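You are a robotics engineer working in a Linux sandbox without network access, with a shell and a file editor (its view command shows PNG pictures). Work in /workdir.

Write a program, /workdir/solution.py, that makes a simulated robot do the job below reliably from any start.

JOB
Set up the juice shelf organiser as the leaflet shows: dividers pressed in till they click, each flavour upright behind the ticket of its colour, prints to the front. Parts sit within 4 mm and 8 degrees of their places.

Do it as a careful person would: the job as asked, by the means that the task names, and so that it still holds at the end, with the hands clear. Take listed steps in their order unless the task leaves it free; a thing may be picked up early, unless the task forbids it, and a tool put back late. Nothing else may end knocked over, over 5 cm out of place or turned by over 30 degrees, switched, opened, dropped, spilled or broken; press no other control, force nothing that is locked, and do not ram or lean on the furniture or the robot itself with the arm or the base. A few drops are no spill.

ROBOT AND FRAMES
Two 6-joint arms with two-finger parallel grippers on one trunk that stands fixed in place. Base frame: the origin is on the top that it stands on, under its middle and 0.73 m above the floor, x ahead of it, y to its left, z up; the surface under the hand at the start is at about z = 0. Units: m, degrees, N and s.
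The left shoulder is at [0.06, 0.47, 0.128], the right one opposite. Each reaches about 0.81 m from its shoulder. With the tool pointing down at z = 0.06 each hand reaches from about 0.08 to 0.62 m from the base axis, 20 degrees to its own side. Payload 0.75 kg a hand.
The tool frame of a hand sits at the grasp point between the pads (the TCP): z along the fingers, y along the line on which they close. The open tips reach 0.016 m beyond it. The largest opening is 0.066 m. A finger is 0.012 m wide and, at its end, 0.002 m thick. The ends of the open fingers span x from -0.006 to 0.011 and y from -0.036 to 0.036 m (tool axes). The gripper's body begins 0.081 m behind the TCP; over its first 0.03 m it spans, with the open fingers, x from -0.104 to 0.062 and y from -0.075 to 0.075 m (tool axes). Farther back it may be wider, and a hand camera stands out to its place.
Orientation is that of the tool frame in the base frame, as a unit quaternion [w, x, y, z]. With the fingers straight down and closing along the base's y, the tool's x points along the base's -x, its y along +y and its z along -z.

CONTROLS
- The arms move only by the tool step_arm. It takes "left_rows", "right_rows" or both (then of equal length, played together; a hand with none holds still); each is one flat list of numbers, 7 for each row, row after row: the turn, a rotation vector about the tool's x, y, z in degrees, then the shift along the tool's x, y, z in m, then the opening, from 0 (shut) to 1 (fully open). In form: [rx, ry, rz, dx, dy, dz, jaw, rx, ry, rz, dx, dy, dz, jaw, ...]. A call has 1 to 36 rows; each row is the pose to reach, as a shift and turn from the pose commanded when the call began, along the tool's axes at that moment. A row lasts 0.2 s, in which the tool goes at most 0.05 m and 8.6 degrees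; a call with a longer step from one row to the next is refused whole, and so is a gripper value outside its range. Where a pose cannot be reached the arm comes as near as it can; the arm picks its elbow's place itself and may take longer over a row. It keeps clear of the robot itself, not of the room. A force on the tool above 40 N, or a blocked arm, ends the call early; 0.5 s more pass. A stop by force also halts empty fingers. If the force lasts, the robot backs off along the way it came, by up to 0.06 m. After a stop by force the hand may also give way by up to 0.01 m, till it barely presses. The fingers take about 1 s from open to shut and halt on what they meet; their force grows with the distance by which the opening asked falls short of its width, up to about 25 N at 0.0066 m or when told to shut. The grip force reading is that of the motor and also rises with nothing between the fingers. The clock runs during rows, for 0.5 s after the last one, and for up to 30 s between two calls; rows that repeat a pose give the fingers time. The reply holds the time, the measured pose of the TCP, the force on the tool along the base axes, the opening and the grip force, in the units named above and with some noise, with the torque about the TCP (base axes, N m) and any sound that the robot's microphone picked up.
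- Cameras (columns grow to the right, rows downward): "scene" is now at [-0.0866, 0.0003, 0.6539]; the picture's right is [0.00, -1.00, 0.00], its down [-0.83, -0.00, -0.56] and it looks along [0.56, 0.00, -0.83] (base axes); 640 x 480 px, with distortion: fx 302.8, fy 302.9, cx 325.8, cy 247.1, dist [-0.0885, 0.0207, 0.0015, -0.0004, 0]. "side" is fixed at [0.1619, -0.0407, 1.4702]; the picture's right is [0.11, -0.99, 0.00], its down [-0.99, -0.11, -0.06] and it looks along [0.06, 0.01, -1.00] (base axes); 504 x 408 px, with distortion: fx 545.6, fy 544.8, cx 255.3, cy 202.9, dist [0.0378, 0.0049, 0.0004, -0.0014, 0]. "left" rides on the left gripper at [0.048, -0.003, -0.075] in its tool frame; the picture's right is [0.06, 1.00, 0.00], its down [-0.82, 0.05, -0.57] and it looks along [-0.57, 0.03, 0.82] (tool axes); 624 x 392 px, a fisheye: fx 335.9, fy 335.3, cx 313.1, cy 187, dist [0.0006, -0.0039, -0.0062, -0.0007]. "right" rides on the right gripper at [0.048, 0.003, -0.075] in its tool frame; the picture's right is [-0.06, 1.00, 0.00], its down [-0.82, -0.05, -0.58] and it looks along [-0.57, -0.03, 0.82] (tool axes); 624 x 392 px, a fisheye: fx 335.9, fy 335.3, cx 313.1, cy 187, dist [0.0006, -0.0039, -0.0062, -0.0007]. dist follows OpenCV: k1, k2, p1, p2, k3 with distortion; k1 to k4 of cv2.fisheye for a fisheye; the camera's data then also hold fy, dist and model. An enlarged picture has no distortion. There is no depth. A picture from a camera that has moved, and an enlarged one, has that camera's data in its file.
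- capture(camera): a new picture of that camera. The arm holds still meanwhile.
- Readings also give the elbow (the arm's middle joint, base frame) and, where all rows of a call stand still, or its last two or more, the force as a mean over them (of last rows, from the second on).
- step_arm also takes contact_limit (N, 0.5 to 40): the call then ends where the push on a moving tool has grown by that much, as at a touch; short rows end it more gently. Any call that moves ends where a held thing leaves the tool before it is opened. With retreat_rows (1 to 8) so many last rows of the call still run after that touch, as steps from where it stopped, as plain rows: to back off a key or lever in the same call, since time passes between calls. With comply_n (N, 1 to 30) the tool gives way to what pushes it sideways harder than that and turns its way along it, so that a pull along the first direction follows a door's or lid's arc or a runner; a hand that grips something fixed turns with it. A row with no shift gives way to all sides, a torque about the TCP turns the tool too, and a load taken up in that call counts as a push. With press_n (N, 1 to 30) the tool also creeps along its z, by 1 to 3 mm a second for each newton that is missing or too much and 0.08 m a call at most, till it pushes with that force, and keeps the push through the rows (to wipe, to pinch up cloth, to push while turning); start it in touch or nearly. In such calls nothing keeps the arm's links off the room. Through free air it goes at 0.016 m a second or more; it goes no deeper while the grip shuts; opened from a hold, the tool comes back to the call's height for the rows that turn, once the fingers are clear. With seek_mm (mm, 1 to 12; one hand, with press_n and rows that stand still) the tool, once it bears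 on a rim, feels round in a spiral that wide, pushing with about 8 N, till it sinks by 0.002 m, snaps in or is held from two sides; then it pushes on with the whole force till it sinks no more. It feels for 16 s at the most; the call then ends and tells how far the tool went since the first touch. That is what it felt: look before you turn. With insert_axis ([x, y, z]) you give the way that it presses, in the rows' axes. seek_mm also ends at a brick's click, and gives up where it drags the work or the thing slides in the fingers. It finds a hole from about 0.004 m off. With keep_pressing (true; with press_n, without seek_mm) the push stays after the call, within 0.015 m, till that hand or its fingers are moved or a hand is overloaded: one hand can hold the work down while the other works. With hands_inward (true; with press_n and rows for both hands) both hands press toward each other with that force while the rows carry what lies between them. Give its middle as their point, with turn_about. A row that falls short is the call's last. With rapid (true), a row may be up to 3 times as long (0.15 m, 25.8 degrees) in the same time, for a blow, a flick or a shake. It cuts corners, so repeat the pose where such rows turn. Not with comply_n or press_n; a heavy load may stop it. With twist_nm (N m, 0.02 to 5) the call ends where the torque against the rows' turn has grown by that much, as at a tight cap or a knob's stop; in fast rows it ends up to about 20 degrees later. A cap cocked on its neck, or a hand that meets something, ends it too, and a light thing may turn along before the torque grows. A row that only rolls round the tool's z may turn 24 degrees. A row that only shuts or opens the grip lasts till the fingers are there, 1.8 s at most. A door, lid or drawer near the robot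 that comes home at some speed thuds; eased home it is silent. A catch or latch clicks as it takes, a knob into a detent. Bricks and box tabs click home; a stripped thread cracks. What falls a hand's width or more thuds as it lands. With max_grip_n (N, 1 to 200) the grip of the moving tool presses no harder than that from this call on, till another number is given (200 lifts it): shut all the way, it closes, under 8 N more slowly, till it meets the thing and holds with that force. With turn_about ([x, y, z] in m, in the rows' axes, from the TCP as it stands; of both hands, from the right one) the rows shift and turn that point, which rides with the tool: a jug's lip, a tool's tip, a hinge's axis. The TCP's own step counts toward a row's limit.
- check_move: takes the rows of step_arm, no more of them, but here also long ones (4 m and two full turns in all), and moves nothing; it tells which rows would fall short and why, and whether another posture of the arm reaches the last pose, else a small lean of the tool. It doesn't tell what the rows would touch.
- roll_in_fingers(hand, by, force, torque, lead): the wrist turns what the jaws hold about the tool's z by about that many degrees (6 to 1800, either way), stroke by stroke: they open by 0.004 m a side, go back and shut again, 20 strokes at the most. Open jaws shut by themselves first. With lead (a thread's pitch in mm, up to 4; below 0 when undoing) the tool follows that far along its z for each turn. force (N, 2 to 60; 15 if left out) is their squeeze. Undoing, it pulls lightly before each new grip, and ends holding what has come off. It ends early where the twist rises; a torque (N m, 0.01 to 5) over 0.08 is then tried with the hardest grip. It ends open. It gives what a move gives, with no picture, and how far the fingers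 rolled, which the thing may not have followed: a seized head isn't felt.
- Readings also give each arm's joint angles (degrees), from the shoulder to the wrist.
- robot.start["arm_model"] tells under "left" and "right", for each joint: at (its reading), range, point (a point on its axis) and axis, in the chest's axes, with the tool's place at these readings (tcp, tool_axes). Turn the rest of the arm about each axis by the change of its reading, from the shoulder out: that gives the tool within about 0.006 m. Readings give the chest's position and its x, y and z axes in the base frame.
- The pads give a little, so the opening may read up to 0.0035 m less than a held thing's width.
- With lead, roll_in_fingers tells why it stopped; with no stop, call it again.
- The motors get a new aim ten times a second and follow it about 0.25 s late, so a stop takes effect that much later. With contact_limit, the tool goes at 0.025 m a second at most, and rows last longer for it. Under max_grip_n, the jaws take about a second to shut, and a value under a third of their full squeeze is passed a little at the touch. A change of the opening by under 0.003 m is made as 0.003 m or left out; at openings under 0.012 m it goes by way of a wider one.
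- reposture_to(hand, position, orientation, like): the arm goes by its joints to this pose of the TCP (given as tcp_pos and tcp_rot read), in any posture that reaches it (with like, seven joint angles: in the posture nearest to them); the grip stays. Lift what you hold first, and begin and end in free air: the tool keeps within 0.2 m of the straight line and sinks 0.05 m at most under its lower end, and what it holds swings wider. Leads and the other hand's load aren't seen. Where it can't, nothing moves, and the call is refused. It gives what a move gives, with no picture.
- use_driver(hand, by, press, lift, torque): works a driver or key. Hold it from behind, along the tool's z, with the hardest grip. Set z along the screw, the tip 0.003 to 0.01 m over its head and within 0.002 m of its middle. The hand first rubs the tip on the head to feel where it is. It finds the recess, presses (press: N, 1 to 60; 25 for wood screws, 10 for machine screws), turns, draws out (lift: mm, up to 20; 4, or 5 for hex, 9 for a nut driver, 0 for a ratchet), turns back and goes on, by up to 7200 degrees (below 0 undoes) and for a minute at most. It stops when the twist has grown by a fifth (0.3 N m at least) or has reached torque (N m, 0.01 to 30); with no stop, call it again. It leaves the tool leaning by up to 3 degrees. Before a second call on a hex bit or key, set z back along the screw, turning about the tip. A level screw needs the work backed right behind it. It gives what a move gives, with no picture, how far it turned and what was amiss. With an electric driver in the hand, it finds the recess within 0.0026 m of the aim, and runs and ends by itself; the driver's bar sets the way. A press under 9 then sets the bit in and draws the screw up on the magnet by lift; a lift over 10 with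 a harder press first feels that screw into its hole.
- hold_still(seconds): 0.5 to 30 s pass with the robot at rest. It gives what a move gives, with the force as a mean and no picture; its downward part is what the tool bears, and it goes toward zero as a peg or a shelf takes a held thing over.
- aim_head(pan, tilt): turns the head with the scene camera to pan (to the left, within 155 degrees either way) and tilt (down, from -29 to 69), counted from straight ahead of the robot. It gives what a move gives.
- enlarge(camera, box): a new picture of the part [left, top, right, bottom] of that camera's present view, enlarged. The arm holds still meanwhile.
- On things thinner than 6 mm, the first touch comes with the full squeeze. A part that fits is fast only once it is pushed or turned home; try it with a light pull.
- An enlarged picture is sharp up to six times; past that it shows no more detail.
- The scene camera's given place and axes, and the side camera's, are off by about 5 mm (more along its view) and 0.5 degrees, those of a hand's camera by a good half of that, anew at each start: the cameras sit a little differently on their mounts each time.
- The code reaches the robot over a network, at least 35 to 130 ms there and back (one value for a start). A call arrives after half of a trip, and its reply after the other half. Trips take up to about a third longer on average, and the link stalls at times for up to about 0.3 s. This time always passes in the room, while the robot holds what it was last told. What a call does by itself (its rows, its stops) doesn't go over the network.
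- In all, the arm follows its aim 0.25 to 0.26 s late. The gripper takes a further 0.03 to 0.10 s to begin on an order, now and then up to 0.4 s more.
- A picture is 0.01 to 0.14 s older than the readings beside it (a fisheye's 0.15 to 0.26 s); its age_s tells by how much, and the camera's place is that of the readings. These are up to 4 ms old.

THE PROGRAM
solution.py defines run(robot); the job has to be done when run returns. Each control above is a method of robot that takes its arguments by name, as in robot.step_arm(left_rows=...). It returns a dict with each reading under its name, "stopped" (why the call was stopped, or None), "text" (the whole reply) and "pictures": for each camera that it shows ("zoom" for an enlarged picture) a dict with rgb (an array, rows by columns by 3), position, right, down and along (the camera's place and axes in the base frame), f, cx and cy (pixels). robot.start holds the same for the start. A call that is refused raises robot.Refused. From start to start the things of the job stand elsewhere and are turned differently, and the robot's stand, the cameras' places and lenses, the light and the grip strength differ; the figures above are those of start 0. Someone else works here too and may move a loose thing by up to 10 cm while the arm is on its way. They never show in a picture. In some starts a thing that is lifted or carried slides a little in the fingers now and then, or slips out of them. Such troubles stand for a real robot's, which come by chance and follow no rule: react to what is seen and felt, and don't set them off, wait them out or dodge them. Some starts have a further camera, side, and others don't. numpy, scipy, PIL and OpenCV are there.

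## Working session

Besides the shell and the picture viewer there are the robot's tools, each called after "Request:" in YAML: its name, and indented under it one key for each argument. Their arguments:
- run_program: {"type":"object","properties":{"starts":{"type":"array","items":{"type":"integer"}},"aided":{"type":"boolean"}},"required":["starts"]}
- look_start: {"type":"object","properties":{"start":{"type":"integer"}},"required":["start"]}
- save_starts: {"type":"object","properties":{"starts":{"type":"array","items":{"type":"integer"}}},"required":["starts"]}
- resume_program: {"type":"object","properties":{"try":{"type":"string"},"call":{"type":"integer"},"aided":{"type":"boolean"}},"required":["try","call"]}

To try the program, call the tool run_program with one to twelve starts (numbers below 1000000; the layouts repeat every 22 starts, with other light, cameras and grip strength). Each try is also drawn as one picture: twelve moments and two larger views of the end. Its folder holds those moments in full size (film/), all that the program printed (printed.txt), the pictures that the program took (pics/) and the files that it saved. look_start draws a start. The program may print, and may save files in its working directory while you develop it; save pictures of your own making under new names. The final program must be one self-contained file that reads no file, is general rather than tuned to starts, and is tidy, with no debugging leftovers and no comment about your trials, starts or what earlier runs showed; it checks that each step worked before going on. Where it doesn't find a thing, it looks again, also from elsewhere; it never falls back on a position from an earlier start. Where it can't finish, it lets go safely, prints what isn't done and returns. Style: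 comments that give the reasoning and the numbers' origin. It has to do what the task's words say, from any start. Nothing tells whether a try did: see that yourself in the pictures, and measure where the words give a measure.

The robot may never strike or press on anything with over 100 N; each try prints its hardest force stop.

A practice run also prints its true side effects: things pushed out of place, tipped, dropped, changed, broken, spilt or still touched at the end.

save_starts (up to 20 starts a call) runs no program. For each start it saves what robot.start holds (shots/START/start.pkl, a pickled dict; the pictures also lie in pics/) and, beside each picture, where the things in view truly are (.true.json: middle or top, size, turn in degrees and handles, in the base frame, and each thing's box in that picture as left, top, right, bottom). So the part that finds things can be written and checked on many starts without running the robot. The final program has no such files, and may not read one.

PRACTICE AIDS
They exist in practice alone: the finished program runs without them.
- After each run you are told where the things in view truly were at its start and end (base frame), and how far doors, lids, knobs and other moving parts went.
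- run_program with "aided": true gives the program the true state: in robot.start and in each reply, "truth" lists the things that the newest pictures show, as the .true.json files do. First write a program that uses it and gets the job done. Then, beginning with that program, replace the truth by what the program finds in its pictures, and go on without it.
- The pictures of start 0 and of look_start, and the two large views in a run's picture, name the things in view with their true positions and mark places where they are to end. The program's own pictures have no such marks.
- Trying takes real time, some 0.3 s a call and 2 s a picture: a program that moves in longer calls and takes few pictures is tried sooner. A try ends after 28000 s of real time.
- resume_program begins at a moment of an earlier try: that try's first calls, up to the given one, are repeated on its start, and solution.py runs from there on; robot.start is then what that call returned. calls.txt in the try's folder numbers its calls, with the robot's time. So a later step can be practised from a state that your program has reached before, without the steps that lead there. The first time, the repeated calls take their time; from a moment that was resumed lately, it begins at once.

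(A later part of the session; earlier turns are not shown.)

```bash
cd /workdir && cat src/j_work.py
```

```text
# ------------------------------------------------------------------ the job


class Seat:
    """A place in the deck for one part.  Slots and sockets are `depth` deep.  The part is aimed `back` mm behind it."""

    def __init__(self, name, shape, tint, x, y, depth, back=0):
        self.name, self.shape, self.tint, self.depth, self.back = name, shape, tint, depth * MM, back * MM
        self.T = shift(x * MM, y * MM, (16 - depth) * MM)
        self.flips = (np.eye(4), turn(EZ, math.pi)) if shape is DIVIDER else (np.eye(4),)
        self.part = None

    def suits(self, body):
        return body.shape is self.shape and body.tint == self.tint

    def aims(self, deck):
        return [deck.T @ self.T @ shift(y=self.back) @ flip for flip in self.flips]

    def error(self, deck, body):
        """How far a part's middle or foot is from its place, and by how much it is turned."""
        ends = body.shape.middle * [0 * EZ, EZ]
        return min((np.linalg.norm(apply(T, ends) - apply(body.T, ends), axis=1).max(), apart(T, body.T)[1])
                   for T in (deck.T @ self.T @ flip for flip in self.flips))

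    def holds(self, deck, body):
        """Whether a part is within the job's 4 mm and 8 degrees, less what the cameras may be off by."""
        distance, angle = self.error(deck, body)
        return distance < 2.9 * MM and angle < 6 * DEG


def seats_for(lanes):
    """The leaflet's steps in their order.  Its rows of cartons are only 3 mm apart, so each is aimed a little away."""
    seats = [Seat("divider", DIVIDER, None, x, 0, 12) for x in SLOTS]
    seats += [Seat("back stop", STOP, "stop", x, 36, 10.5) for x in LANES]
    seats += [Seat(name + " ticket", TICKET, name, x, -66, 12) for x, name in zip(LANES, lanes)]
    return seats + [Seat(f"{row} {name} carton", CARTON, name, x, y, 0, back)
                    for row, y, back in (("back", -1, 0.7), ("front", -41, -0.7)) for x, name in zip(LANES, lanes)]


class Job:
    def __init__(self, world):
        self.world, self.planner, self.seats = world, Planner(world), seats_for(world.lanes)

    @property
    def loose(self):
        """The things that are neither in their seats nor in the tray's slots."""
        seated = [seat.part for seat in self.seats]
        return [b for b in self.world.things if b not in seated and not in_slot(b)]

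    def to_do(self):
        for seat in self.seats:
            if seat.part not in self.world.things:
                seat.part = None
        return [seat for seat in self.seats if not seat.part]

    # -- skills

    def take(self, move, choose):
        """Goes to a thing, looks at it, grips it and lifts it clear.  `choose` plans anew after the look."""
        world, arm, body = self.world, move.arm, move.body
        world.park(world.other(arm))
        seen_from_afar = False
        for _ in range(5):
            arm.jaw = move.access.opening / FULL_OPENING
            world.travel(arm, body.T @ move.grip.tool @ shift(z=-move.access.back))
            # From low down, a cloth or the like may hide it, and then the look from afar has to do.
            low = (arm.T @ arm.fisheye_mount)[2, 3] < 0.1
            if not (low and seen_from_afar or world.look_at(arm, body)):
                if seen_from_afar or not (world.stand_off_from(body, [arm]) and world.look_at(arm, body)):
                    world.lose(body, mirage=True)
                    raise Trouble(f"the {body.name} isn't where it was")
                seen_from_afar = True
            move = choose(arm, body)
            if not move:
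                return None
            tool = body.T @ move.grip.tool
            over = tool @ shift(z=-move.access.back)
            distance, angle = apart(arm.T, over)
            if distance < 0.022 and angle < 12 * DEG:
                break
        else:
            raise Trouble(f"can't settle on a grip for the {body.name}")
        self.planner.failures[body, id(move.grip)] += 0.7
        self.grip(arm, body, move.grip, move.access.opening, over)
        world.things.remove(body)
        arm.way_out = [shift(*lift) @ arm.T for lift in move.access.lifts]
        self.come_out(arm)
        return move

    def grip(self, arm, body, grip, opening, over):
        tool = body.T @ grip.tool
        arm.jaw = opening / FULL_OPENING
        arm.go(over, speed=0.06)
        arm.way_out = [over]
        arm.edge_to(tool)
        if apart(arm.T, tool)[0] < 6 * MM:
            arm.settle(tool, 1.2 * MM)
        if apart(arm.T, tool)[0] > 3 * MM:
            raise Trouble(f"the fingers don't get to the {body.name}")
        arm.fingers(0, SQUEEZE[body.shape])
        # The pads give, so the opening reads up to 3.5 mm less than the width.
        if not max(MM, grip.width - 5.5 * MM) < arm.opening < grip.width + 1.5 * MM:
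            arm.fingers(opening)
            raise Trouble(f"the fingers missed the {body.name}")
        # Closing has drawn the thing to the middle between the pads.
        off = apply(inv(tool), apply(arm.T, PADS)) - PADS
        arm.held, arm.grip = body, grip._replace(tool=grip.tool @ shift(off[0], 0, off[2]))

    @staticmethod
    def come_out(arm):
        way, arm.way_out = arm.way_out, []
        arm.go(*way, speed=0.06, free=False)

    def hover(self, arm, goals, flat):
        """Brings the held thing over one of the goals, which `goals()` gives as they are then believed to be,
        and measures there how it sits in the hand.  Returns that goal and its Access."""
        world, body, looked, doubts = self.world, arm.held, False, 0
        for _ in range(6):
            move = self.planner.best([body], [(0, T) for T in goals()], False, [arm])
            if not move:
                return None
            way = access(world.own_space(arm), body, arm.grip, move.goal, LEAVING)
            over = shift(*way.lifts[-1]) @ move.goal @ arm.grip.tool
            distance, angle = apart(arm.T, over)
            if distance > 8 * MM or angle > 4 * DEG or not looked:
                world.park(world.other(arm))
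                world.travel(arm, over)
            if looked and distance < 0.035 and angle < 8 * DEG:
                return move.goal, way
            views = [world.look(arm, flat)]
            if flat and body.shape is not TICKET:  # the head sees a ticket only edge on
                views += world.head_view(apply(arm.T, 0.03 * EZ), flat)
            # If the fingers hide too much of it, it is taken to sit as it was gripped; the rest goes by feel.
            # A carton is never so hidden, so it has to be put aside and looked at.
            doubts += world.look_in_hand(arm, views) < 0.2
            if doubts > 1 and flat and body.shape is CARTON:
                return None
            looked = doubts != 1
        raise Trouble(f"the {body.name} doesn't come to rest over its place")

    @staticmethod
    def entry(arm, goal, depth):
        """The poses by which the held part goes from above its hole till it is half in.  The chamfers can't guide
        the ends of a plate, which would rather swing in the pads.  So one corner dips in first and is slid to the
        slot's end, and that brings the other corner over the other end."""
        if arm.held.shape is STOP:
            return [goal @ shift(z=depth + z * MM) for z in (4, -6)]
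        half = arm.held.shape.corners.max(0)[:2]
        along = np.eye(3)[half.argmax()]
        along = along * np.sign(goal[:3, :3] @ along @ (goal - arm.shoulder)[:3, 3] + 1e-9)
        corner = shift(*along * half.max())
        tipped = corner @ turn(np.cross(EZ, along), min(5 * DEG, 5 * MM / half.max())) @ inv(corner)
        # The cameras see a divider's ends less well than a ticket's: to about 3 mm rather than 1.7 mm.
        play, dip = MM + 0.03 * half.max(), 4 * MM + 0.025 * half.max()
        steps = ((-play, 4 * MM, tipped), (-play, -dip, tipped), (0.72 * play, -dip, tipped), (MM, -6 * MM, np.eye(4)))
        return [goal @ shift(*along * ahead + EZ * (depth + z)) @ T for ahead, z, T in steps]

    def insert(self, arm, goal, depth, clicks, offset):
        """Pushes the held part into a hole.  Returns whether it got to the bottom, or clicked if it has to.
        An arm that meets a rim is shoved outward, so it aims `offset` towards its shoulder, at the rim that guides."""
        inward = offset * unit((arm.shoulder - goal)[:3, 3] * [1, 1, 0])
        if arm.held.shape in PLATES:
            across = goal[:3, arm.held.shape.corners.max(0).argmin()]
            inward = across * (across @ inward)
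        mouth, *steps = [shift(*inward) @ T @ arm.grip.tool for T in self.entry(arm, goal, depth)]
        arm.edge_to(mouth)
        arm.settle(mouth)
        arm.clicked = False
        arm.go(*steps, speed=0.02, free=False, push=0)
        for newtons in (8, 15, None):  # the chamfer has to overcome the friction of the joints, or of the deck
            lag = arm.T[2, 3] - steps[-1][2, 3]
            if lag < 3 * MM:
                break
            if not newtons:
                return False
            arm.go(shift(z=lag - MM) @ steps[-1], speed=0.02, free=False, push=newtons)
        tool = goal @ arm.grip.tool
        for newtons in range(8, 57, 8) if clicks else (5, 12):
            arm.go(tool, speed=0.02, free=False, push=newtons)
            height = arm.T[2, 3] - tool[2, 3]
            # What stops over half way in will drop in by itself, or has slid down in the pads and is at the bottom.
            done = arm.clicked if clicks else height < (2 if newtons < 8 else 6) * MM
            # The catch is in the last 3 mm, so higher up it is jammed.  The robot stops by itself at 40 N.
            if done or newtons > 8 and height > 3.6 * MM or arm.reply[arm.hand + "_force"][2] > 30:
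                break
        arm.follow([arm.q], free=False)
        return done

    def set_down(self, arm, goal, flat):
        """Stands the held thing down, anew if it then is off its place.  Returns its pose, or None if it didn't get down."""
        tool, lead = goal @ arm.grip.tool, np.eye(4)
        arm.edge_to(shift(z=5 * MM) @ tool)
        for _ in range(4):
            arm.settle(shift(z=5 * MM) @ lead @ tool)
            for newtons in (2, 5):
                arm.go(lead @ tool, speed=0.02, free=False, push=newtons)
                # Without a flat thing to go by, the errors of the arm's model and of the grip add up.
                if arm.T[2, 3] < tool[2, 3] + (2 if flat else 6.5) * MM:
                    break
            else:
                return None
            arm.follow([arm.q], free=False)
            if flat:  # the arm bends by a millimetre or two as it comes down and is rid of the weight
                was = flat.T
                self.world.look(arm, flat)
                goal, tool = (flat.T @ inv(was) @ T for T in (goal, tool))
            off = (apply(arm.T, PADS) - apply(tool, PADS))[:2]
            if np.linalg.norm(off) < 1.6 * MM:
                break
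            lead = shift(*-0.3 * off) @ lead
        return shift(*off) @ goal

    def let_go(self, arm, goal, way):
        body = arm.held
        body.T, arm.held = goal, None
        self.world.add(body)
        arm.way_out = [arm.T @ shift(z=-way.back)]
        arm.fingers(way.opening)
        self.come_out(arm)
        return body

    def put(self, arm, goals, flat=None, depth=0.0):
        """Puts the held thing down, or into a hole of a flat thing.  Returns it, or None if there is no way to."""
        for offset in (0.7, 1.5, -0.5, 2.3):
            found = self.hover(arm, goals, flat)
            if not found:
                return None
            goal, way = found
            poses = [shift(*lift) @ goal @ arm.grip.tool for lift in way.lifts]
            arm.go(*poses[::-1], speed=0.05)
            arm.way_out = poses
            arm.settle(poses[0], 1.2 * MM)
            clicks = arm.held.shape is DIVIDER and flat is self.world.deck
            if not depth:
                goal = self.set_down(arm, goal, flat)
            if self.insert(arm, goal, depth, clicks, offset * MM) if depth else goal is not None:
                self.planner.failures.clear()
                return self.let_go(arm, goal, way)
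            self.come_out(arm)
        raise Trouble(f"the {arm.held.name} doesn't go in")

    def sight(self, arm, seat, body):
        """Fits a part that has been put into a seat, and returns the share of it that the cameras make out."""
        world, seated = self.world, inv(self.world.deck.T) @ body.T
        views = [world.look(arm, world.deck)] + world.head_view(body.middle, world.deck)
        aimed, others = world.deck.T @ seated, world.bodies(body)
        trial = body.at(aimed)
        if not seat.depth:
            starts = [aimed @ shift(x * MM, y * MM) for x, y in itertools.product((0, -3, 3), repeat=2)]
            spread = ((4 * MM, 4 * MM, 0.5 * MM), (0.5 * DEG, 0.5 * DEG, 4 * DEG))
            return best_of(views, body, starts, others, lambda b: [near_to(b, b.T, *spread)])
        # A hole holds a part to a fraction of a millimetre, unless it is only part way in.
        share = fit_in_hole(views, trial, aimed, others)
        starts = [shift(z=z * MM) @ trial.T for z in (0, 4, 8, 12)]
        better = best_of(views, trial, starts, others, lambda b: [near_to(b, b.T, 3 * MM, 2 * DEG)])
        if better > max(0.3, share + 0.1) and not seat.holds(world.deck, trial):
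            share, body.T = better, trial.T
        return share

    def check(self, seat, body, arm=None):
        """Counts a seat as filled if the part is seen in it: by the hand that let it go, or else from farther off."""
        world, seated = self.world, inv(self.world.deck.T) @ body.T
        if not arm or self.sight(arm, seat, body) < 0.3 or not seat.holds(world.deck, body):
            body.T = world.deck.T @ seated
            arm = world.stand_off_from(body)
            if not arm or self.sight(arm, seat, body) < 0.22:
                world.lose(body)
                raise Trouble(f"the {seat.name} didn't stay")
        if seat.holds(world.deck, body):
            seat.part, body.placed = body, True

    # -- what to do next

    def set_aside(self, body, kept_clear=(), depth=0):
        """Stands a thing on a free spot, or first something that keeps it from being taken."""
        world, planner, others = self.world, self.planner, [b for b in self.loose if b is not body]
        kept_clear = [world.deck, *kept_clear]
        for burden in planner.burdens(body, others) if depth < 2 and body in world.things else ():
            if self.set_aside(burden, kept_clear, depth + 1):
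                return True
        move = planner.aside(body, kept_clear)
        if not move:
            move = depth < 2 and planner.aside(body, kept_clear, others)
            return bool(move) and self.make_way(move, others, kept_clear, depth + 1)
        if not move.arm.held:
            move = self.take(move, lambda arm, _: planner.aside(body, kept_clear, arms=[arm]))
        if move and body.shape in PLATES:
            self.put(move.arm, lambda: world.vacant_slots(body.shape, world.tray, world.things), world.tray, 14 * MM)
        elif move:
            planner.used_spots[body].append(body.at(move.goal))
            self.put(move.arm, lambda: [move.goal])
        return True

    def make_way(self, move, loose, kept_clear=(), depth=0):
        """Sets aside one of the loose things that are in a move's way.  Returns whether it could."""
        swept = self.planner.swept(move)
        met = self.planner.burdens(move.body, loose) + Pieces(loose).near(swept, 8 * MM)
        return any(self.set_aside(body, [*kept_clear, *swept], depth) for body in met)

    def fill(self, seat):
        """Makes one move towards filling a seat."""
        world, planner = self.world, self.planner
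        held = [arm.held for arm in world.arms if arm.held]
        parts = held or [b for b in world.things if seat.suits(b) and all(b is not s.part for s in self.seats)]
        if not parts:
            raise Trouble(f"can't find the {seat.name}")
        for body in parts:
            if not held and seat.holds(world.deck, body):  # it was put there, but a mishap kept it from being checked
                return self.check(seat, body)

        def plan(bodies, **options):
            return planner.best(bodies, [(0, T) for T in seat.aims(world.deck)], True, **options)

        if seat.suits(parts[0]):
            move = plan([b for b in parts if b in held or not planner.burdens(b, self.loose)])
            if move and move.grip.final:
                if held or self.take(move, lambda arm, body: plan([body], arms=[arm])):
                    if self.put(move.arm, lambda: seat.aims(world.deck), world.deck, seat.depth):
                        self.check(seat, move.body, move.arm)
                    else:
                        self.set_aside(move.body)
                return
            move = plan(parts, without=self.loose)
            if move and not held and self.make_way(move, [b for b in self.loose if b is not move.body]):
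                return
        for body in sorted(parts, key=lambda b: tilt_of(b.T) < 10 * DEG):
            if (held or body in self.loose) and self.set_aside(body):
                return
        for body in parts if seat.shape is STOP and not held else ():  # it may be no back stop at all
            world.lose(body, mirage=True)
        raise Trouble(f"no way to take the {seat.name}")

    def bring_deck(self):
        """Makes one move towards having the deck where both arms reach all of it."""
        world, deck, loose = self.world, self.world.deck, self.loose
        poses, met = self.planner.deck_way(loose)
        hold = poses and self.planner.deck_grip(poses, loose)
        held = [arm.held for arm in world.arms if arm.held]
        if held and (not hold or met or hold[2]) and self.set_aside(held[0]):
            return
        if not hold:
            raise Trouble("no way to move the deck")
        arm, grip, more = hold
        if met + more:
            if not any(self.set_aside(body, [deck.at(T) for T in poses[::2]] + [deck.at(poses[-1])]) for body in met + more):
                raise Trouble("can't clear the way for the deck")
            return
        world.park(world.other(arm))
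        arm.jaw = (grip.width + 7 * MM) / FULL_OPENING
        world.travel(arm, shift(z=0.05) @ deck.T @ grip.tool)
        world.look(arm, deck)
        self.grip(arm, deck, grip, arm.jaw * FULL_OPENING, shift(z=0.02) @ deck.T @ grip.tool)
        arm.held = None
        try:
            path = [arm.joints(T @ grip.tool) for T in poses]
            if any(q is None for q in path):
                raise Trouble("the deck's way is out of reach")
            arm.follow(path, speed=0.05 if self.seats[-6].part else 0.08, free=False)
        finally:
            world.move_flat(deck, level_part(arm.T @ inv(grip.tool)))
            arm.follow([arm.q], free=False)
            arm.way_out = [shift(z=0.05) @ arm.T]
            arm.fingers(grip.width + 7 * MM)
        self.come_out(arm)
        world.survey()

    def recover(self):
        """Gets the hands into free air and looks at the whole table again."""
        world = self.world
        for arm in world.arms:
            if arm.held and (arm.opening < max(MM, arm.grip.width - 5.5 * MM) or "left the tool" in arm.reply["text"]):
                arm.held.T = arm.T @ inv(arm.grip.tool)
                world.missing.append(arm.held)
                arm.held = None
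            if arm.way_out:
                self.come_out(arm)
        world.survey()

    def work(self, mishaps):
        """Goes on till all is seen to be in place, or till 25 moves in a row, or 8 mishaps, have brought no progress."""
        fewest, troubled = math.inf, False
        while True:
            if len(self.to_do()) < fewest:
                fewest, moves, troubles = len(self.to_do()), 0, 0
            if moves > 25 or troubles > 8:
                return
            moves += 1
            try:
                if troubled:
                    self.recover()
                troubled, seats = False, self.to_do()
                if not seats:
                    self.world.survey()
                    if not self.to_do():
                        return
                elif self.planner.is_handy(self.world.deck.T):
                    self.fill(seats[0])
                else:
                    self.bring_deck()
            except mishaps as mishap:
                print(f"Looking again: {mishap}")
                troubled, troubles = True, troubles + 1

    def leave(self, mishaps):
        """Puts down what is still held, at worst just as it hangs, and takes the hands away."""
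        for arm in self.world.arms:
            with contextlib.suppress(*mishaps):
                if arm.way_out:
                    self.come_out(arm)
                if arm.held:
                    self.set_aside(arm.held)
            with contextlib.suppress(*mishaps):
                if arm.held:
                    spots = self.planner.free_poses(arm.held, [(arm.T @ arm.load.T)[2, :3]], ())
                    self.put(arm, lambda: [T for _, T in spots])
            with contextlib.suppress(*mishaps):
                self.world.park(arm)


def run(robot):
    cv2.setNumThreads(1)
    mishaps = (Trouble, robot.Refused, ValueError)  # a fit to a picture that shows nothing of use ends in a ValueError
    # Tilted by 58 degrees, the head sees from the top's near edge to the leaflet's head.
    for pan, tilt in ((0, 58), (5, 56), (-5, 60), (0, 54)):
        try:
            world = World(robot, pan, tilt)
            world.get_ready()
            break
        except mishaps as mishap:
            print(f"Looking again: {mishap}")
    else:
        print("Not done: the whole job, since its parts couldn't be made out.")
        return
    job = Job(world)
    job.work(mishaps)
    job.leave(mishaps)
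    left = [seat.name for seat in job.to_do()]
    print("Not done: " + ", ".join(left) if left else "The organiser is set up.")
```

```bash
cd /workdir && cat src/h_world.py
```

```text
# ------------------------------------------------------------------ what is known of the table


def pointing_down(x, y, z, yaw=0.0):
    return flat_pose(x, y, z, yaw) @ turn(EY, math.pi)


class Head:
    """The scene camera.  It is aimed once, so that its pose can be learned."""

    def __init__(self, robot, pan, tilt):
        self.robot = robot
        robot.aim_head(pan=pan, tilt=tilt)
        self.wide = robot.capture(camera="scene")["pictures"]["scene"]
        self.nominal = camera_pose(self.wide)
        self.rig = Rig(self.nominal)

    def enlarged(self, box):
        zoom = self.robot.enlarge(camera="scene", box=box)["pictures"]["zoom"]
        return View(zoom["rgb"], zoom["f"], (zoom["cx"], zoom["cy"]), self.rig, inv(self.nominal) @ camera_pose(zoom))

    def picture(self, point, radius):
        c = apply(inv(self.rig.T), point)
        xy, (k1, k2) = c[:2] / c[2], self.wide["dist"][:2]
        uv = xy * (1 + k1 * (xy @ xy) + k2 * (xy @ xy) ** 2) * self.wide["f"] + [self.wide["cx"], self.wide["cy"]]
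        half = min(200, max(40, radius / c[2] * self.wide["f"]))
        return self.enlarged(box_around(uv, 4 * half / 3, half, *self.wide["rgb"].shape[1::-1]))

    def whole_table(self):
        """Twelve enlarged pictures as one; those in the middle come first and set the brightness."""
        cells = sorted(itertools.product(range(4), range(3)), key=lambda c: abs(c[0] - 1.5) + 0.6 * abs(c[1] - 1))
        tiles = [self.enlarged([34 + 144 * i, 70 + 108 * j, 184 + 144 * i, 182 + 108 * j]) for i, j in cells]
        return reproject(tiles, self.rig, np.eye(4), 1100, (1100, 660), (2200, 1210))


class World:
    """The robot, and where the things are believed to be."""

    def __init__(self, robot, pan, tilt):
        self.arms = [Arm(robot, "left"), Arm(robot, "right")]
        for arm in self.arms:
            arm.reposture(arm.joints(self.parking(arm)))
        self.head = Head(robot, pan, tilt)
        # The head's post leans back from its foot by 12 degrees or more.
        self.fixed = [Body(POST_FOOT, np.eye(4), margin=5 * MM), Body(POST, shift(x=6 * MM) @ turn(EY, -12 * DEG), margin=8 * MM)]
        self.deck = self.tray = self.board = self.leaflet = None
        self.table = self.before = None  # the head's last view of it all, and its last picture with no plate astray
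        self.things, self.lanes = [], FLAVOURS
        self.ghosts = []  # where lost things were; the arms keep clear of that till the head has looked
        self.mirages = []  # shadows and dark corners that the head has taken for things
        self.missing = [Body(CARTON, None, name + " carton", name) for name in FLAVOURS * 2]
        self.missing += [Body(STOP, None, "back stop", "stop") for _ in LANES]

    @property
    def flats(self):
        return [body for body in (self.deck, self.tray, self.board) if body]

    def bodies(self, *without):
        return [b for b in self.flats + [self.leaflet] + self.things if b and b not in without]

    def robot_bodies(self):
        return [body for arm in self.arms for body in arm.bodies()] + self.fixed[:1]

    def other(self, arm):
        return self.arms[arm is self.arms[0]]

    def space(self, arm):
        doubt = 0 if arm.sightings else 0.02  # an arm that hasn't been measured yet is some degrees off
        return Space(arm, [Body(b.shape, b.T, margin=b.margin + doubt)
                           for b in self.bodies() + self.ghosts + self.fixed + self.other(arm).bodies()])

    def own_space(self, arm, *without):
        """The space that an arm will have when the other is parked."""
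        return Space(arm, self.bodies(*without) + self.fixed + self.other(arm).bodies()[:1])

    def move_flat(self, flat, T):
        for body in self.things:
            if body.on is flat:
                body.T = T @ inv(flat.T) @ body.T
        flat.T = T

    def add(self, body):
        body.on = next((flat for flat in self.flats if level_at(body.middle, [flat]) > 0), None)
        self.things.append(body)
        body.placed = False

    def lose(self, body, mirage=False):
        self.things = [b for b in self.things if b is not body]
        self.mirages += [body.at(body.T)] if mirage and body.shape is not CARTON else []
        self.missing.append(body)
        self.ghosts.append(body.at(body.T))

    def vacant_slots(self, shape, flat, others):
        """The poses in which a plate can stand in the tray or the deck."""
        if flat is self.tray:
            slots = [b.T for b in stock_on(flat.T) if b.shape is shape]
        else:
            slots = [flat.T @ shift(x * MM, -66 * MM * (shape is TICKET), 4 * MM) for x in (LANES if shape is TICKET else SLOTS)]
        return [T @ turn(EZ, a) for T in slots for a in (0, math.pi)
                if all(math.dist(apply(T, shape.middle), other.middle) > 0.015 for other in others if other.shape is shape)]

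    # -- moving about

    def travel(self, arm, T):
        goal, opening = arm.joints(T), max(arm.opening, arm.jaw * FULL_OPENING)
        legs = goal is not None and self.space(arm).route(arm.q, goal, opening, arm.load)
        if not legs:
            raise Trouble(f"no clear way for the {arm.hand} hand")
        arm.local = np.eye(4) if apart(arm.T, T)[0] > 0.05 else arm.local
        arm.follow(*legs)

    @staticmethod
    def parking(arm):
        """Out to the side, where the arm hides nothing of the table from the head."""
        return pointing_down(0.27, 0.48 * arm.side, 0.28)

    def park(self, arm):
        if apart(arm.T, self.parking(arm))[0] > 0.03:
            self.travel(arm, self.parking(arm))
        if not arm.in_step:
            arm.reposture(arm.q)

    # -- looking with the head

    def picture_table(self):
        for arm in self.arms:
            self.park(arm)
        self.table, self.ghosts = None, []
        self.table = self.head.whole_table()
        self.table.blockers = self.robot_bodies()
        return self.table

    def first_survey(self):
        view = self.picture_table()
        deck = find_deck(view)
        tray, board = find_tray_and_board(view, [deck[1]])
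        if min(deck[0], tray[0]) < 0.45:
            raise Trouble("can't make out the deck and the tray")
        level_camera(view, [fit for fit in (deck, tray, board) if fit and fit[0] > 0.55])
        self.deck, self.tray, self.board = deck[1], Body(TRAY, tray[1].T, "tray"), board and board[1]
        self.leaflet = find_leaflet(view, self.flats)[1]
        self.leaflet.margin = 3 * MM
        self.fixed.append(Body(WALL, level_part(self.leaflet.T), margin=0.01))
        for body in stock_on(self.tray.T):
            self.add(body)
            body.placed = True
        self.search(view)
        # A ticket's colour is in the band along its top; the leaflet's view from above shows each lane's.
        tickets = [body for body in self.things if body.shape is TICKET]
        bands = [patch_on(ticket.T, (-22, 22), -2.4, (33, 42)) for ticket in tickets]
        for ticket, name in zip(tickets, flavours_at(view, bands, self.things)):
            ticket.name, ticket.tint = name + " ticket", name
        panels = [patch_on(self.leaflet.T, (x - 7, x + 7), -0.5, (42, 68)) for x in (125, 151.5, 178)]
        self.lanes, self.before = flavours_at(view, panels, self.things), view.rgb
        view.made.clear()

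    def search(self, view, mirages=()):
        """Looks for the things that are missing."""
        for body in [b for b in self.missing if b.shape in PLATES]:
            self.search_plate(view, body, self.bodies() + list(mirages))
        for shape in (CARTON, STOP):
            wanted = [body.tint for body in self.missing if body.shape is shape]
            for found in find_loose(view, shape, wanted, self.bodies() + list(mirages), self.bodies() if shape is STOP else self.flats):
                body = next(b for b in self.missing if b.shape is shape and b.tint == found.tint)
                self.missing.remove(body)
                body.T, body.doubtful = found.T, found.doubtful
                self.add(body)
                if shape is CARTON:
                    turn_dot_back(view, body, self.bodies())

    def search_plate(self, view, body, others):
        """Looks for a divider or ticket near where it was last: in the slots, and lying or standing about."""
        trials = []
        for T in self.vacant_slots(body.shape, self.tray, others) + self.vacant_slots(body.shape, self.deck, others):
            if math.dist(T[:2, 3], body.T[:2, 3]) < 0.05 and apart(T, body.T)[1] < 90 * DEG:
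                trials.append(Body(body.shape, T))
                fit_in_hole([view], trials[-1], T, others, 1.5 * MM)
        for T in find_fallen(view, self.before, body, others) if view is self.table else ():
            trials.append(Body(body.shape, T))
            trials[-1].fallen = True
        fits = [(*evidence([view], trial, others), trial) for trial in trials]
        fits = [fit for fit in fits if fit[1] > (0.15 if fit[2].fallen else 0.35)]
        if fits:
            trial = max(fits, key=lambda fit: fit[0])[2]
            body.T, body.fallen = trial.T, trial.fallen
            self.missing.remove(body)
            self.add(body)
            if body.shape is TICKET and body.fallen:
                body.unread = True
                read_ticket(view, body, others)

    def survey(self):
        """Checks that each thing is where it is believed to be, and looks for those that aren't."""
        view = self.picture_table()
        for flat in self.flats:
            others = self.bodies(flat)
            share, found, loose = best_fit(view, flat.shape, [flat.T], others, flat.name, (6, 4, 3, 3))
            if share < 0.6:
                others = [b for b in others if b.on is not flat]
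                share, found, loose = max((share, found, loose), find_again(view, flat, others), key=lambda f: f[0])
            if share > 0.4:
                self.move_flat(flat, moved_for(view, found, loose.T))
        for body in list(self.things):
            trial, others = body.at(body.T), self.bodies(body)
            # In the deck, the head sees a ticket only edge on.
            if seen_share(view, body, others) > 0.35 and not (body.shape is TICKET and body.on is self.deck):
                align([view], [trial], others, [trial], [near_to(trial, body.T, 2 * MM, 1.5 * DEG)], (6, 4, 3, 3), 250)
                if evidence([view], trial, others)[1] < 0.15:
                    self.lose(body)
        self.ghosts = []
        self.search(view, self.mirages)
        if not any(body.shape in PLATES and (body.fallen or body in self.missing) for body in self.things + self.missing):
            self.before = view.rgb
        view.made.clear()
        self.hunt()

    def confirm(self):
        """Takes a closer look at the doubtful things, and gives up those that it doesn't bear out."""
        for body in [body for body in self.things if body.doubtful]:
            arm, body.doubtful = self.stand_off_from(body), False
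            if not (arm and self.look_at(arm, body)):
                self.lose(body, mirage=True)

    def hunt(self):
        """Looks with the hands' cameras for what the head hasn't found, first where things hide the top from it."""
        spots = np.array([(x, y, 0.02) for x in np.arange(0.05, 0.66, 0.02) for y in np.arange(-0.6, 0.61, 0.02)])
        worth = 0.1 + hidden(spots, self.head.rig.T[:3, 3], self.bodies())
        worth *= ~hidden(spots, 5 * EZ, [b for b in self.bodies() + self.robot_bodies() if b.shape is not TRAY])
        worth *= apply(inv(self.leaflet.T), spots)[:, 1] < 0
        for body in (b for b in self.missing if b.T is not None):
            worth += 1.0 * (np.linalg.norm(spots[:, :2] - body.middle[:2], axis=1) < 0.1)
        near = np.array([np.linalg.norm(spots - spot, axis=1) < 0.09 for spot in spots])
        for _ in range(14):
            self.confirm()
            if not self.missing:
                return
            k = (near @ worth).argmax()
            worth[near[k]] *= 0.3
            arm = self.stand_off(spots[near[k]], EZ)
            if arm:
                view = self.look(arm)
                self.search(view)
                worth[view.shows(view.project(spots), 30) & ~hidden(spots, view.T[:3, 3], self.bodies() + view.blockers)] *= 0.1
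        self.mirages = []

    # -- looking with a hand

    def stand_off(self, points, normals, arms=None):
        """Takes a free hand to where its camera sees most of some points on faces, and returns that arm, or None."""
        options = []
        for arm in arms or [arm for arm in self.arms if not arm.held]:
            for q in self.viewpoints(arm, points.mean(0), 8, -0.2):
                eye = (arm.tool_at(q) @ arm.fisheye_mount)[:3, 3]
                facing = np.maximum(0, (normals * unit(eye - points)).sum(1)) * ~hidden(points, eye, self.bodies())
                options.append((facing.sum() / math.dist(eye, points.mean(0)), arm, q))
        if not options:
            return None
        _, arm, q = max(options, key=lambda option: option[0])
        self.park(self.other(arm))
        self.travel(arm, arm.tool_at(q))
        return arm

    def stand_off_from(self, body, arms=None):
        return self.stand_off(apply(body.T, body.shape.skin[:, :3]), body.shape.skin[:, 3:] @ body.T[:3, :3].T, arms)

    def fix_rig(self, view, flat, spread):
        """Fits the camera's pose to a flat thing and what is placed on it.  Returns whether it could."""
        others, guess = self.bodies(), view.rig.T
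        seen = [flat] + [b for b in self.things if b.on is flat and b.placed]

        def tried(T):
            view.rig.T = T
            align([view], seen, others, [view.rig], [near_to(view.rig, guess, *spread)], (8, 5, 3, 3), 400)
            shares, counts = np.transpose([support([view], body, others, 2.0) for body in seen])
            # Many edges run alike, so that a far match has to be a much better one.
            moved = math.dist(*(apply(inv(P), flat.middle) for P in (guess, view.rig.T)))
            return shares @ counts / (counts.sum() + 10) - min(0.2, moved / 0.1), view.rig.T

        found = [tried(guess)]
        if found[0][0] < 0.75:
            view.rig.T = guess
            cameras = slide(view, seen, others, 70, np.radians([-2, 0, 2]), (0.98, 1, 1.02), 4)
            found += [tried(camera @ inv(view.mount)) for camera in cameras]
        share, T = max(found, key=lambda f: f[0])
        view.rig.T, view.share = T if share > 0.55 else guess, share
        return share > 0.55

    def look(self, arm, flat=None, point=None):
        """A picture from the hand.  A flat thing in it tells the tool's height and lean, and where that thing lies.
        If too little of that shows, it will do that the head sees it in its place."""
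        view = arm.picture(point, 1.0)
        modelled, arm.local = view.rig.T, np.eye(4)
        view.blockers = hand_bodies(modelled, arm.opening)[:2] + arm.bodies()[7:]
        # The arm's model is good to about 2 mm.
        if flat and self.fix_rig(view, flat, (2 * MM, (0.3 * DEG, 0.3 * DEG, 0.7 * DEG))):
            T = level_part(modelled @ inv(view.rig.T) @ flat.T)
            view.rig.T = T @ inv(flat.T) @ view.rig.T
            self.move_flat(flat, T)
            arm.local = view.rig.T @ inv(modelled)
        elif flat and not self.lies_still(flat):
            raise Trouble(f"the {flat.name} isn't where it was")
        view.blockers = hand_bodies(arm.T, arm.opening)[:2]
        return view

    def lies_still(self, flat):
        return any(math.dist(apply(inv(view.rig.T), flat.middle), apply(inv(self.head.rig.T), flat.middle)) < 6 * MM
                   for view in self.head_view(flat.middle, flat))

    def head_view(self, point, flat):
        """The head's close view of a place by a flat thing, as a list that is empty if it can't be matched to that."""
        view = self.head.picture(point, 0.1).on(Rig(self.head.rig.T))
        view.blockers = self.robot_bodies()
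        matched = self.fix_rig(view, flat, (3 * MM, (0.1 * DEG, 0.1 * DEG, 0.5 * DEG)))
        view.blockers = [body for arm in self.arms for body in arm.bodies()[:7]]
        return [view] if matched else []

    def look_at(self, arm, body):
        """Finds a thing's pose from close by, before the hand goes for it.  Returns whether it was there."""
        slotted = body.on and in_slot(body)
        view = self.look(arm, body.on if slotted or body.on is self.deck else None, body.middle)
        was, others = body.T, self.bodies(body)
        share = fit_in_hole([view], body, was, others) if slotted else self.refit(view, body)
        if body.shape is STOP and (share < 0.55 or tilt_of(body.T) > 5 * DEG):
            # From the head, a black thing's attitudes are easily taken for each other.
            unseen = covered(view, view.blockers + [b for b in others if b.tint])
            fits = fit_near(view, STOP, "stop", view.project(apply(was, STOP.middle)), others, others, unseen)
            _, share, trial = max(fits + [(*settle_fit([view], body, others, others, (3,)), body)], key=lambda f: f[0])
            # Some cameras show black as grey, and then only the edges speak for it.
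            share, body.T = max(share, evidence([view], Body(STOP, trial.T), others)[1]), trial.T
        if share < 0.3:
            body.T = was
        elif body.shape is CARTON:
            turn_dot_back(view, body, others)
        return share >= 0.3

    def refit(self, view, body):
        """Fits a loose thing that is within 2 cm or so of its believed pose."""
        was, others = body.T, self.bodies(body)

        def fit(starts, tilt):
            return best_of([view], body, starts, others, lambda b: [
                near_to(b, b.T, 10 * MM, (tilt * DEG, tilt * DEG, 6 * DEG)), rests(b, others, 1.5 * MM)])

        reach = min(150, 0.025 * view.f / np.linalg.norm(body.middle - view.T[:3, 3]))
        cameras = slide(view, [body], others, reach, np.radians([-6, -3, 0, 3, 6]), (0.94, 0.97, 1, 1.03, 1.06), 4)
        starts = [was] + [view.T @ inv(camera) @ was for camera in cameras]
        top = body.shape.corners.max(0) * EZ
        if body.shape is CARTON and tilt_of(was) < 6 * DEG:  # from above, little shows of whether it stands straight
            share = fit([flat_pose(*apply(T, top) - top, yaw_of(T)) for T in starts], 0.5)
            if share > 0.55:
                return share
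        share = fit(starts, 6)
        tipped = [nudge(body.T, np.r_[0, 0, 0, s * axis * 4 * DEG]) for axis in body.T[:3, :2].T for s in (-1, 1)]
        return fit([body.T] + [shift(*apply(body.T, top) - apply(T, top)) @ T for T in tipped], 6) if share < 0.6 else share

    def look_in_hand(self, arm, views):
        """Finds how the held thing sits in the fingers.  It may have swung about the pads or slid down."""
        T, body, soft = arm.T, arm.held, arm.held.shape is CARTON
        pads, was = T @ shift(*PADS), T @ inv(arm.grip.tool)
        squeeze = 1 - np.abs(arm.grip.tool[:3, 1]) * (1 - arm.opening / (arm.grip.width + 0.5 * MM))
        seen = Body(carton_shape(squeeze) if soft else body.shape, was)

        def beliefs(slack):
            # The pads hold a plate square to them; a carton gives, and a back stop may be caught by its rib.
            cocked = 1.0 if soft else 0.3 if body.shape in PLATES else min(2, 0.4 * slack)
            spread = np.array([slack * MM, 0.5 * MM, slack * MM, cocked * DEG, slack * DEG, max(0.5, cocked) * DEG])
            return lambda trial: [([trial], lambda P: between(np.eye(4), inv(pads) @ P @ inv(was) @ pads) / spread)]

        def slid(angles, drops):
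            return [shift(z=-drop * MM) @ pads @ turn(EY, a * DEG) @ inv(pads) @ was for a in angles for drop in drops]

        share = best_of(views, seen, [was], self.bodies(), beliefs(1.0))
        for slack, enough, starts in ((5, 0.55, slid((0, -3, 3), (-2, 1, 5))),
                                      (5, 0.3, slid((0, -6, 6, -11, 11, -17, 17, -24, 24), (0, 5, 10))),
                                      (20, 0, slid(range(-70, 71, 7), (0, 6)))):
            trial = seen.at(was)
            better = best_of(views, trial, starts, self.bodies(), beliefs(slack))
            if better > (share + 0.05 if slack < 20 else 0.4):
                share, seen = better, trial
            if share > enough:
                break
        if share > 0.2:
            arm.grip = arm.grip._replace(tool=inv(seen.T) @ T)
        return share

    # -- learning the arms

    def viewpoints(self, arm, target, count, slope=-0.42):
        """Postures, as unlike as can be, from which the hand's camera sees a point from above the cartons.
        A line of sight with a slope of -0.42 to the tool's axis passes between the open fingertips."""
        space, found, sight = self.own_space(arm), [], unit([slope, 0, 1])
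        outward = unit((target - arm.shoulder[:3, 3]) * [1, 1, 0])
        for distance in (0.29, 0.34, 0.4):
            for yaw, lean, aside in itertools.product(range(0, 360, 30), (-20, 0, 20, 35), (-20, 0, 20)):
                R = rot(np.cross(outward, EZ) * lean * DEG + outward * aside * DEG) @ pointing_down(0, 0, 0, yaw * DEG)[:3, :3]
                T = pose(R, target - R @ (distance * sight + arm.fisheye_mount[:3, 3]))
                q = arm.joints(T)
                if q is not None and T[2, 3] > TALLEST + 0.06 and (R @ sight)[2] < -0.7 and space.gap(q, FULL_OPENING) > 0.029:
                    found.append(q)
            if len(found) > 8 * count:
                break
        found = np.reshape(found, (-1, 6))
        chosen = [found[np.abs(found[:, 3:] - [0, 1.5, 0]).sum(1).argmin()]] if len(found) else []
        while len(chosen) < min(count, len(found)):
            gaps = np.linalg.norm((found[:, None] - chosen) * [1, 1, 1, 1, 1, 0.3], axis=2).min(1)
            chosen.append(found[gaps.argmax()])
        return sorted(chosen, key=lambda q: q[5] * np.sign(np.mean(chosen, axis=0)[5] - arm.q[5] + 1e-6))

    def sight_camera(self, arm, view, anchor):
        """Finds the tool's pose from one of its pictures of a flat thing, for the arm's model."""
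        guess, known = view.rig.T, len(arm.sightings)
        seen = [b for b in self.bodies(self.leaflet) if b is anchor or known == 0]
        reach, rolls = (170, np.arange(-8, 9, 2)) if known == 0 else (60, np.arange(-4, 5, 2))
        best = (0.0, None, None)
        for camera in slide(view, seen, self.bodies(), reach, np.radians(rolls), (0.92, 0.96, 1, 1.04, 1.08), 3):
            view.rig.T = camera @ inv(view.mount)
            beliefs = [near_to(view.rig, guess, 0.02, 4 * DEG)]
            align([view], seen, self.bodies(), [view.rig], beliefs, (16, 10, 6), most=300)
            covariance = align([view], [anchor], self.bodies(), [view.rig], beliefs, (4, 3, 3))
            share, count = support([view], anchor, self.bodies())
            best = max(best, (share * (count > 100), view.rig.T, covariance), key=lambda b: b[0])
        share, T, covariance = best
        if share > 0.6:
            if anchor is not self.deck:
                # Only the height and the tilt count in full: the head can't place it exactly beside the deck.
                lever = np.cross(EZ, T[:3, 3] - anchor.T[:3, 3])
                loose = np.array([np.r_[4 * MM * EX, 0, 0, 0], np.r_[4 * MM * EY, 0, 0, 0], np.r_[lever, EZ] * 0.5 * DEG])
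                covariance = covariance + loose.T @ loose
            return T, covariance
        return None

    def seat_camera(self, arm, views):
        """Finds how the camera sits on the hand, from the open fingers.  They alone stay sharp in the mean picture."""
        here = shift(z=1)  # any place off the top will do
        mean = np.mean([view.rgb for view in views], axis=0).astype(np.uint8)
        view = View(mean, views[0].f, views[0].centre, Rig(here), inv(arm.camera_error) @ views[0].mount)
        fingers = hand_bodies(here, arm.opening)[:2]
        found = []
        for camera in slide(view, fingers, fingers, 60, (-0.01, 0, 0.01), np.arange(0.88, 1.16, 0.02), 3):
            view.rig.T = camera @ inv(view.mount)
            align([view], fingers, fingers, [view.rig], [near_to(view.rig, here, 6 * MM, 0.4 * DEG)], (12, 6, 3, 3, 3))
            found.append((sum(support([view], finger, fingers)[0] for finger in fingers), view.rig.T))
        arm.camera_error = inv(here) @ max(found, key=lambda f: f[0])[1]

    def calibrate(self, arm):
        """The readings are some degrees off.  Pictures of the deck and of the nearer plate tell by how much."""
        arm.fingers(FULL_OPENING)
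        plate = min(self.flats[1:], key=lambda body: np.linalg.norm(body.middle - arm.shoulder[:3, 3]))
        shots = []
        for anchor, count in ((self.deck, 4), (plate, 2)):
            for q in self.viewpoints(arm, anchor.middle, count):
                self.travel(arm, arm.tool_at(q))
                shots.append((arm.picture(), arm.q, anchor))
        self.seat_camera(arm, [view for view, _, _ in shots])
        for view, q, anchor in shots:
            view.rig.T, view.mount = arm.modelled(q), arm.camera_error @ view.mount
            view.blockers = hand_bodies(view.rig.T, arm.opening)[:2]
            sighting = self.sight_camera(arm, view, anchor)
            if sighting:
                arm.learn(q, *sighting)
        if len(arm.sightings) < 3:
            raise Trouble(f"the {arm.hand} hand's camera doesn't make out the deck")

    def get_ready(self):
        self.first_survey()
        for arm in self.arms:
            self.calibrate(arm)
            self.park(arm)
        # The arms were measured against the deck, so it must not have been moved meanwhile.
        if not self.lies_still(self.deck):
            raise Trouble("the deck isn't where it was")
        self.hunt()
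```

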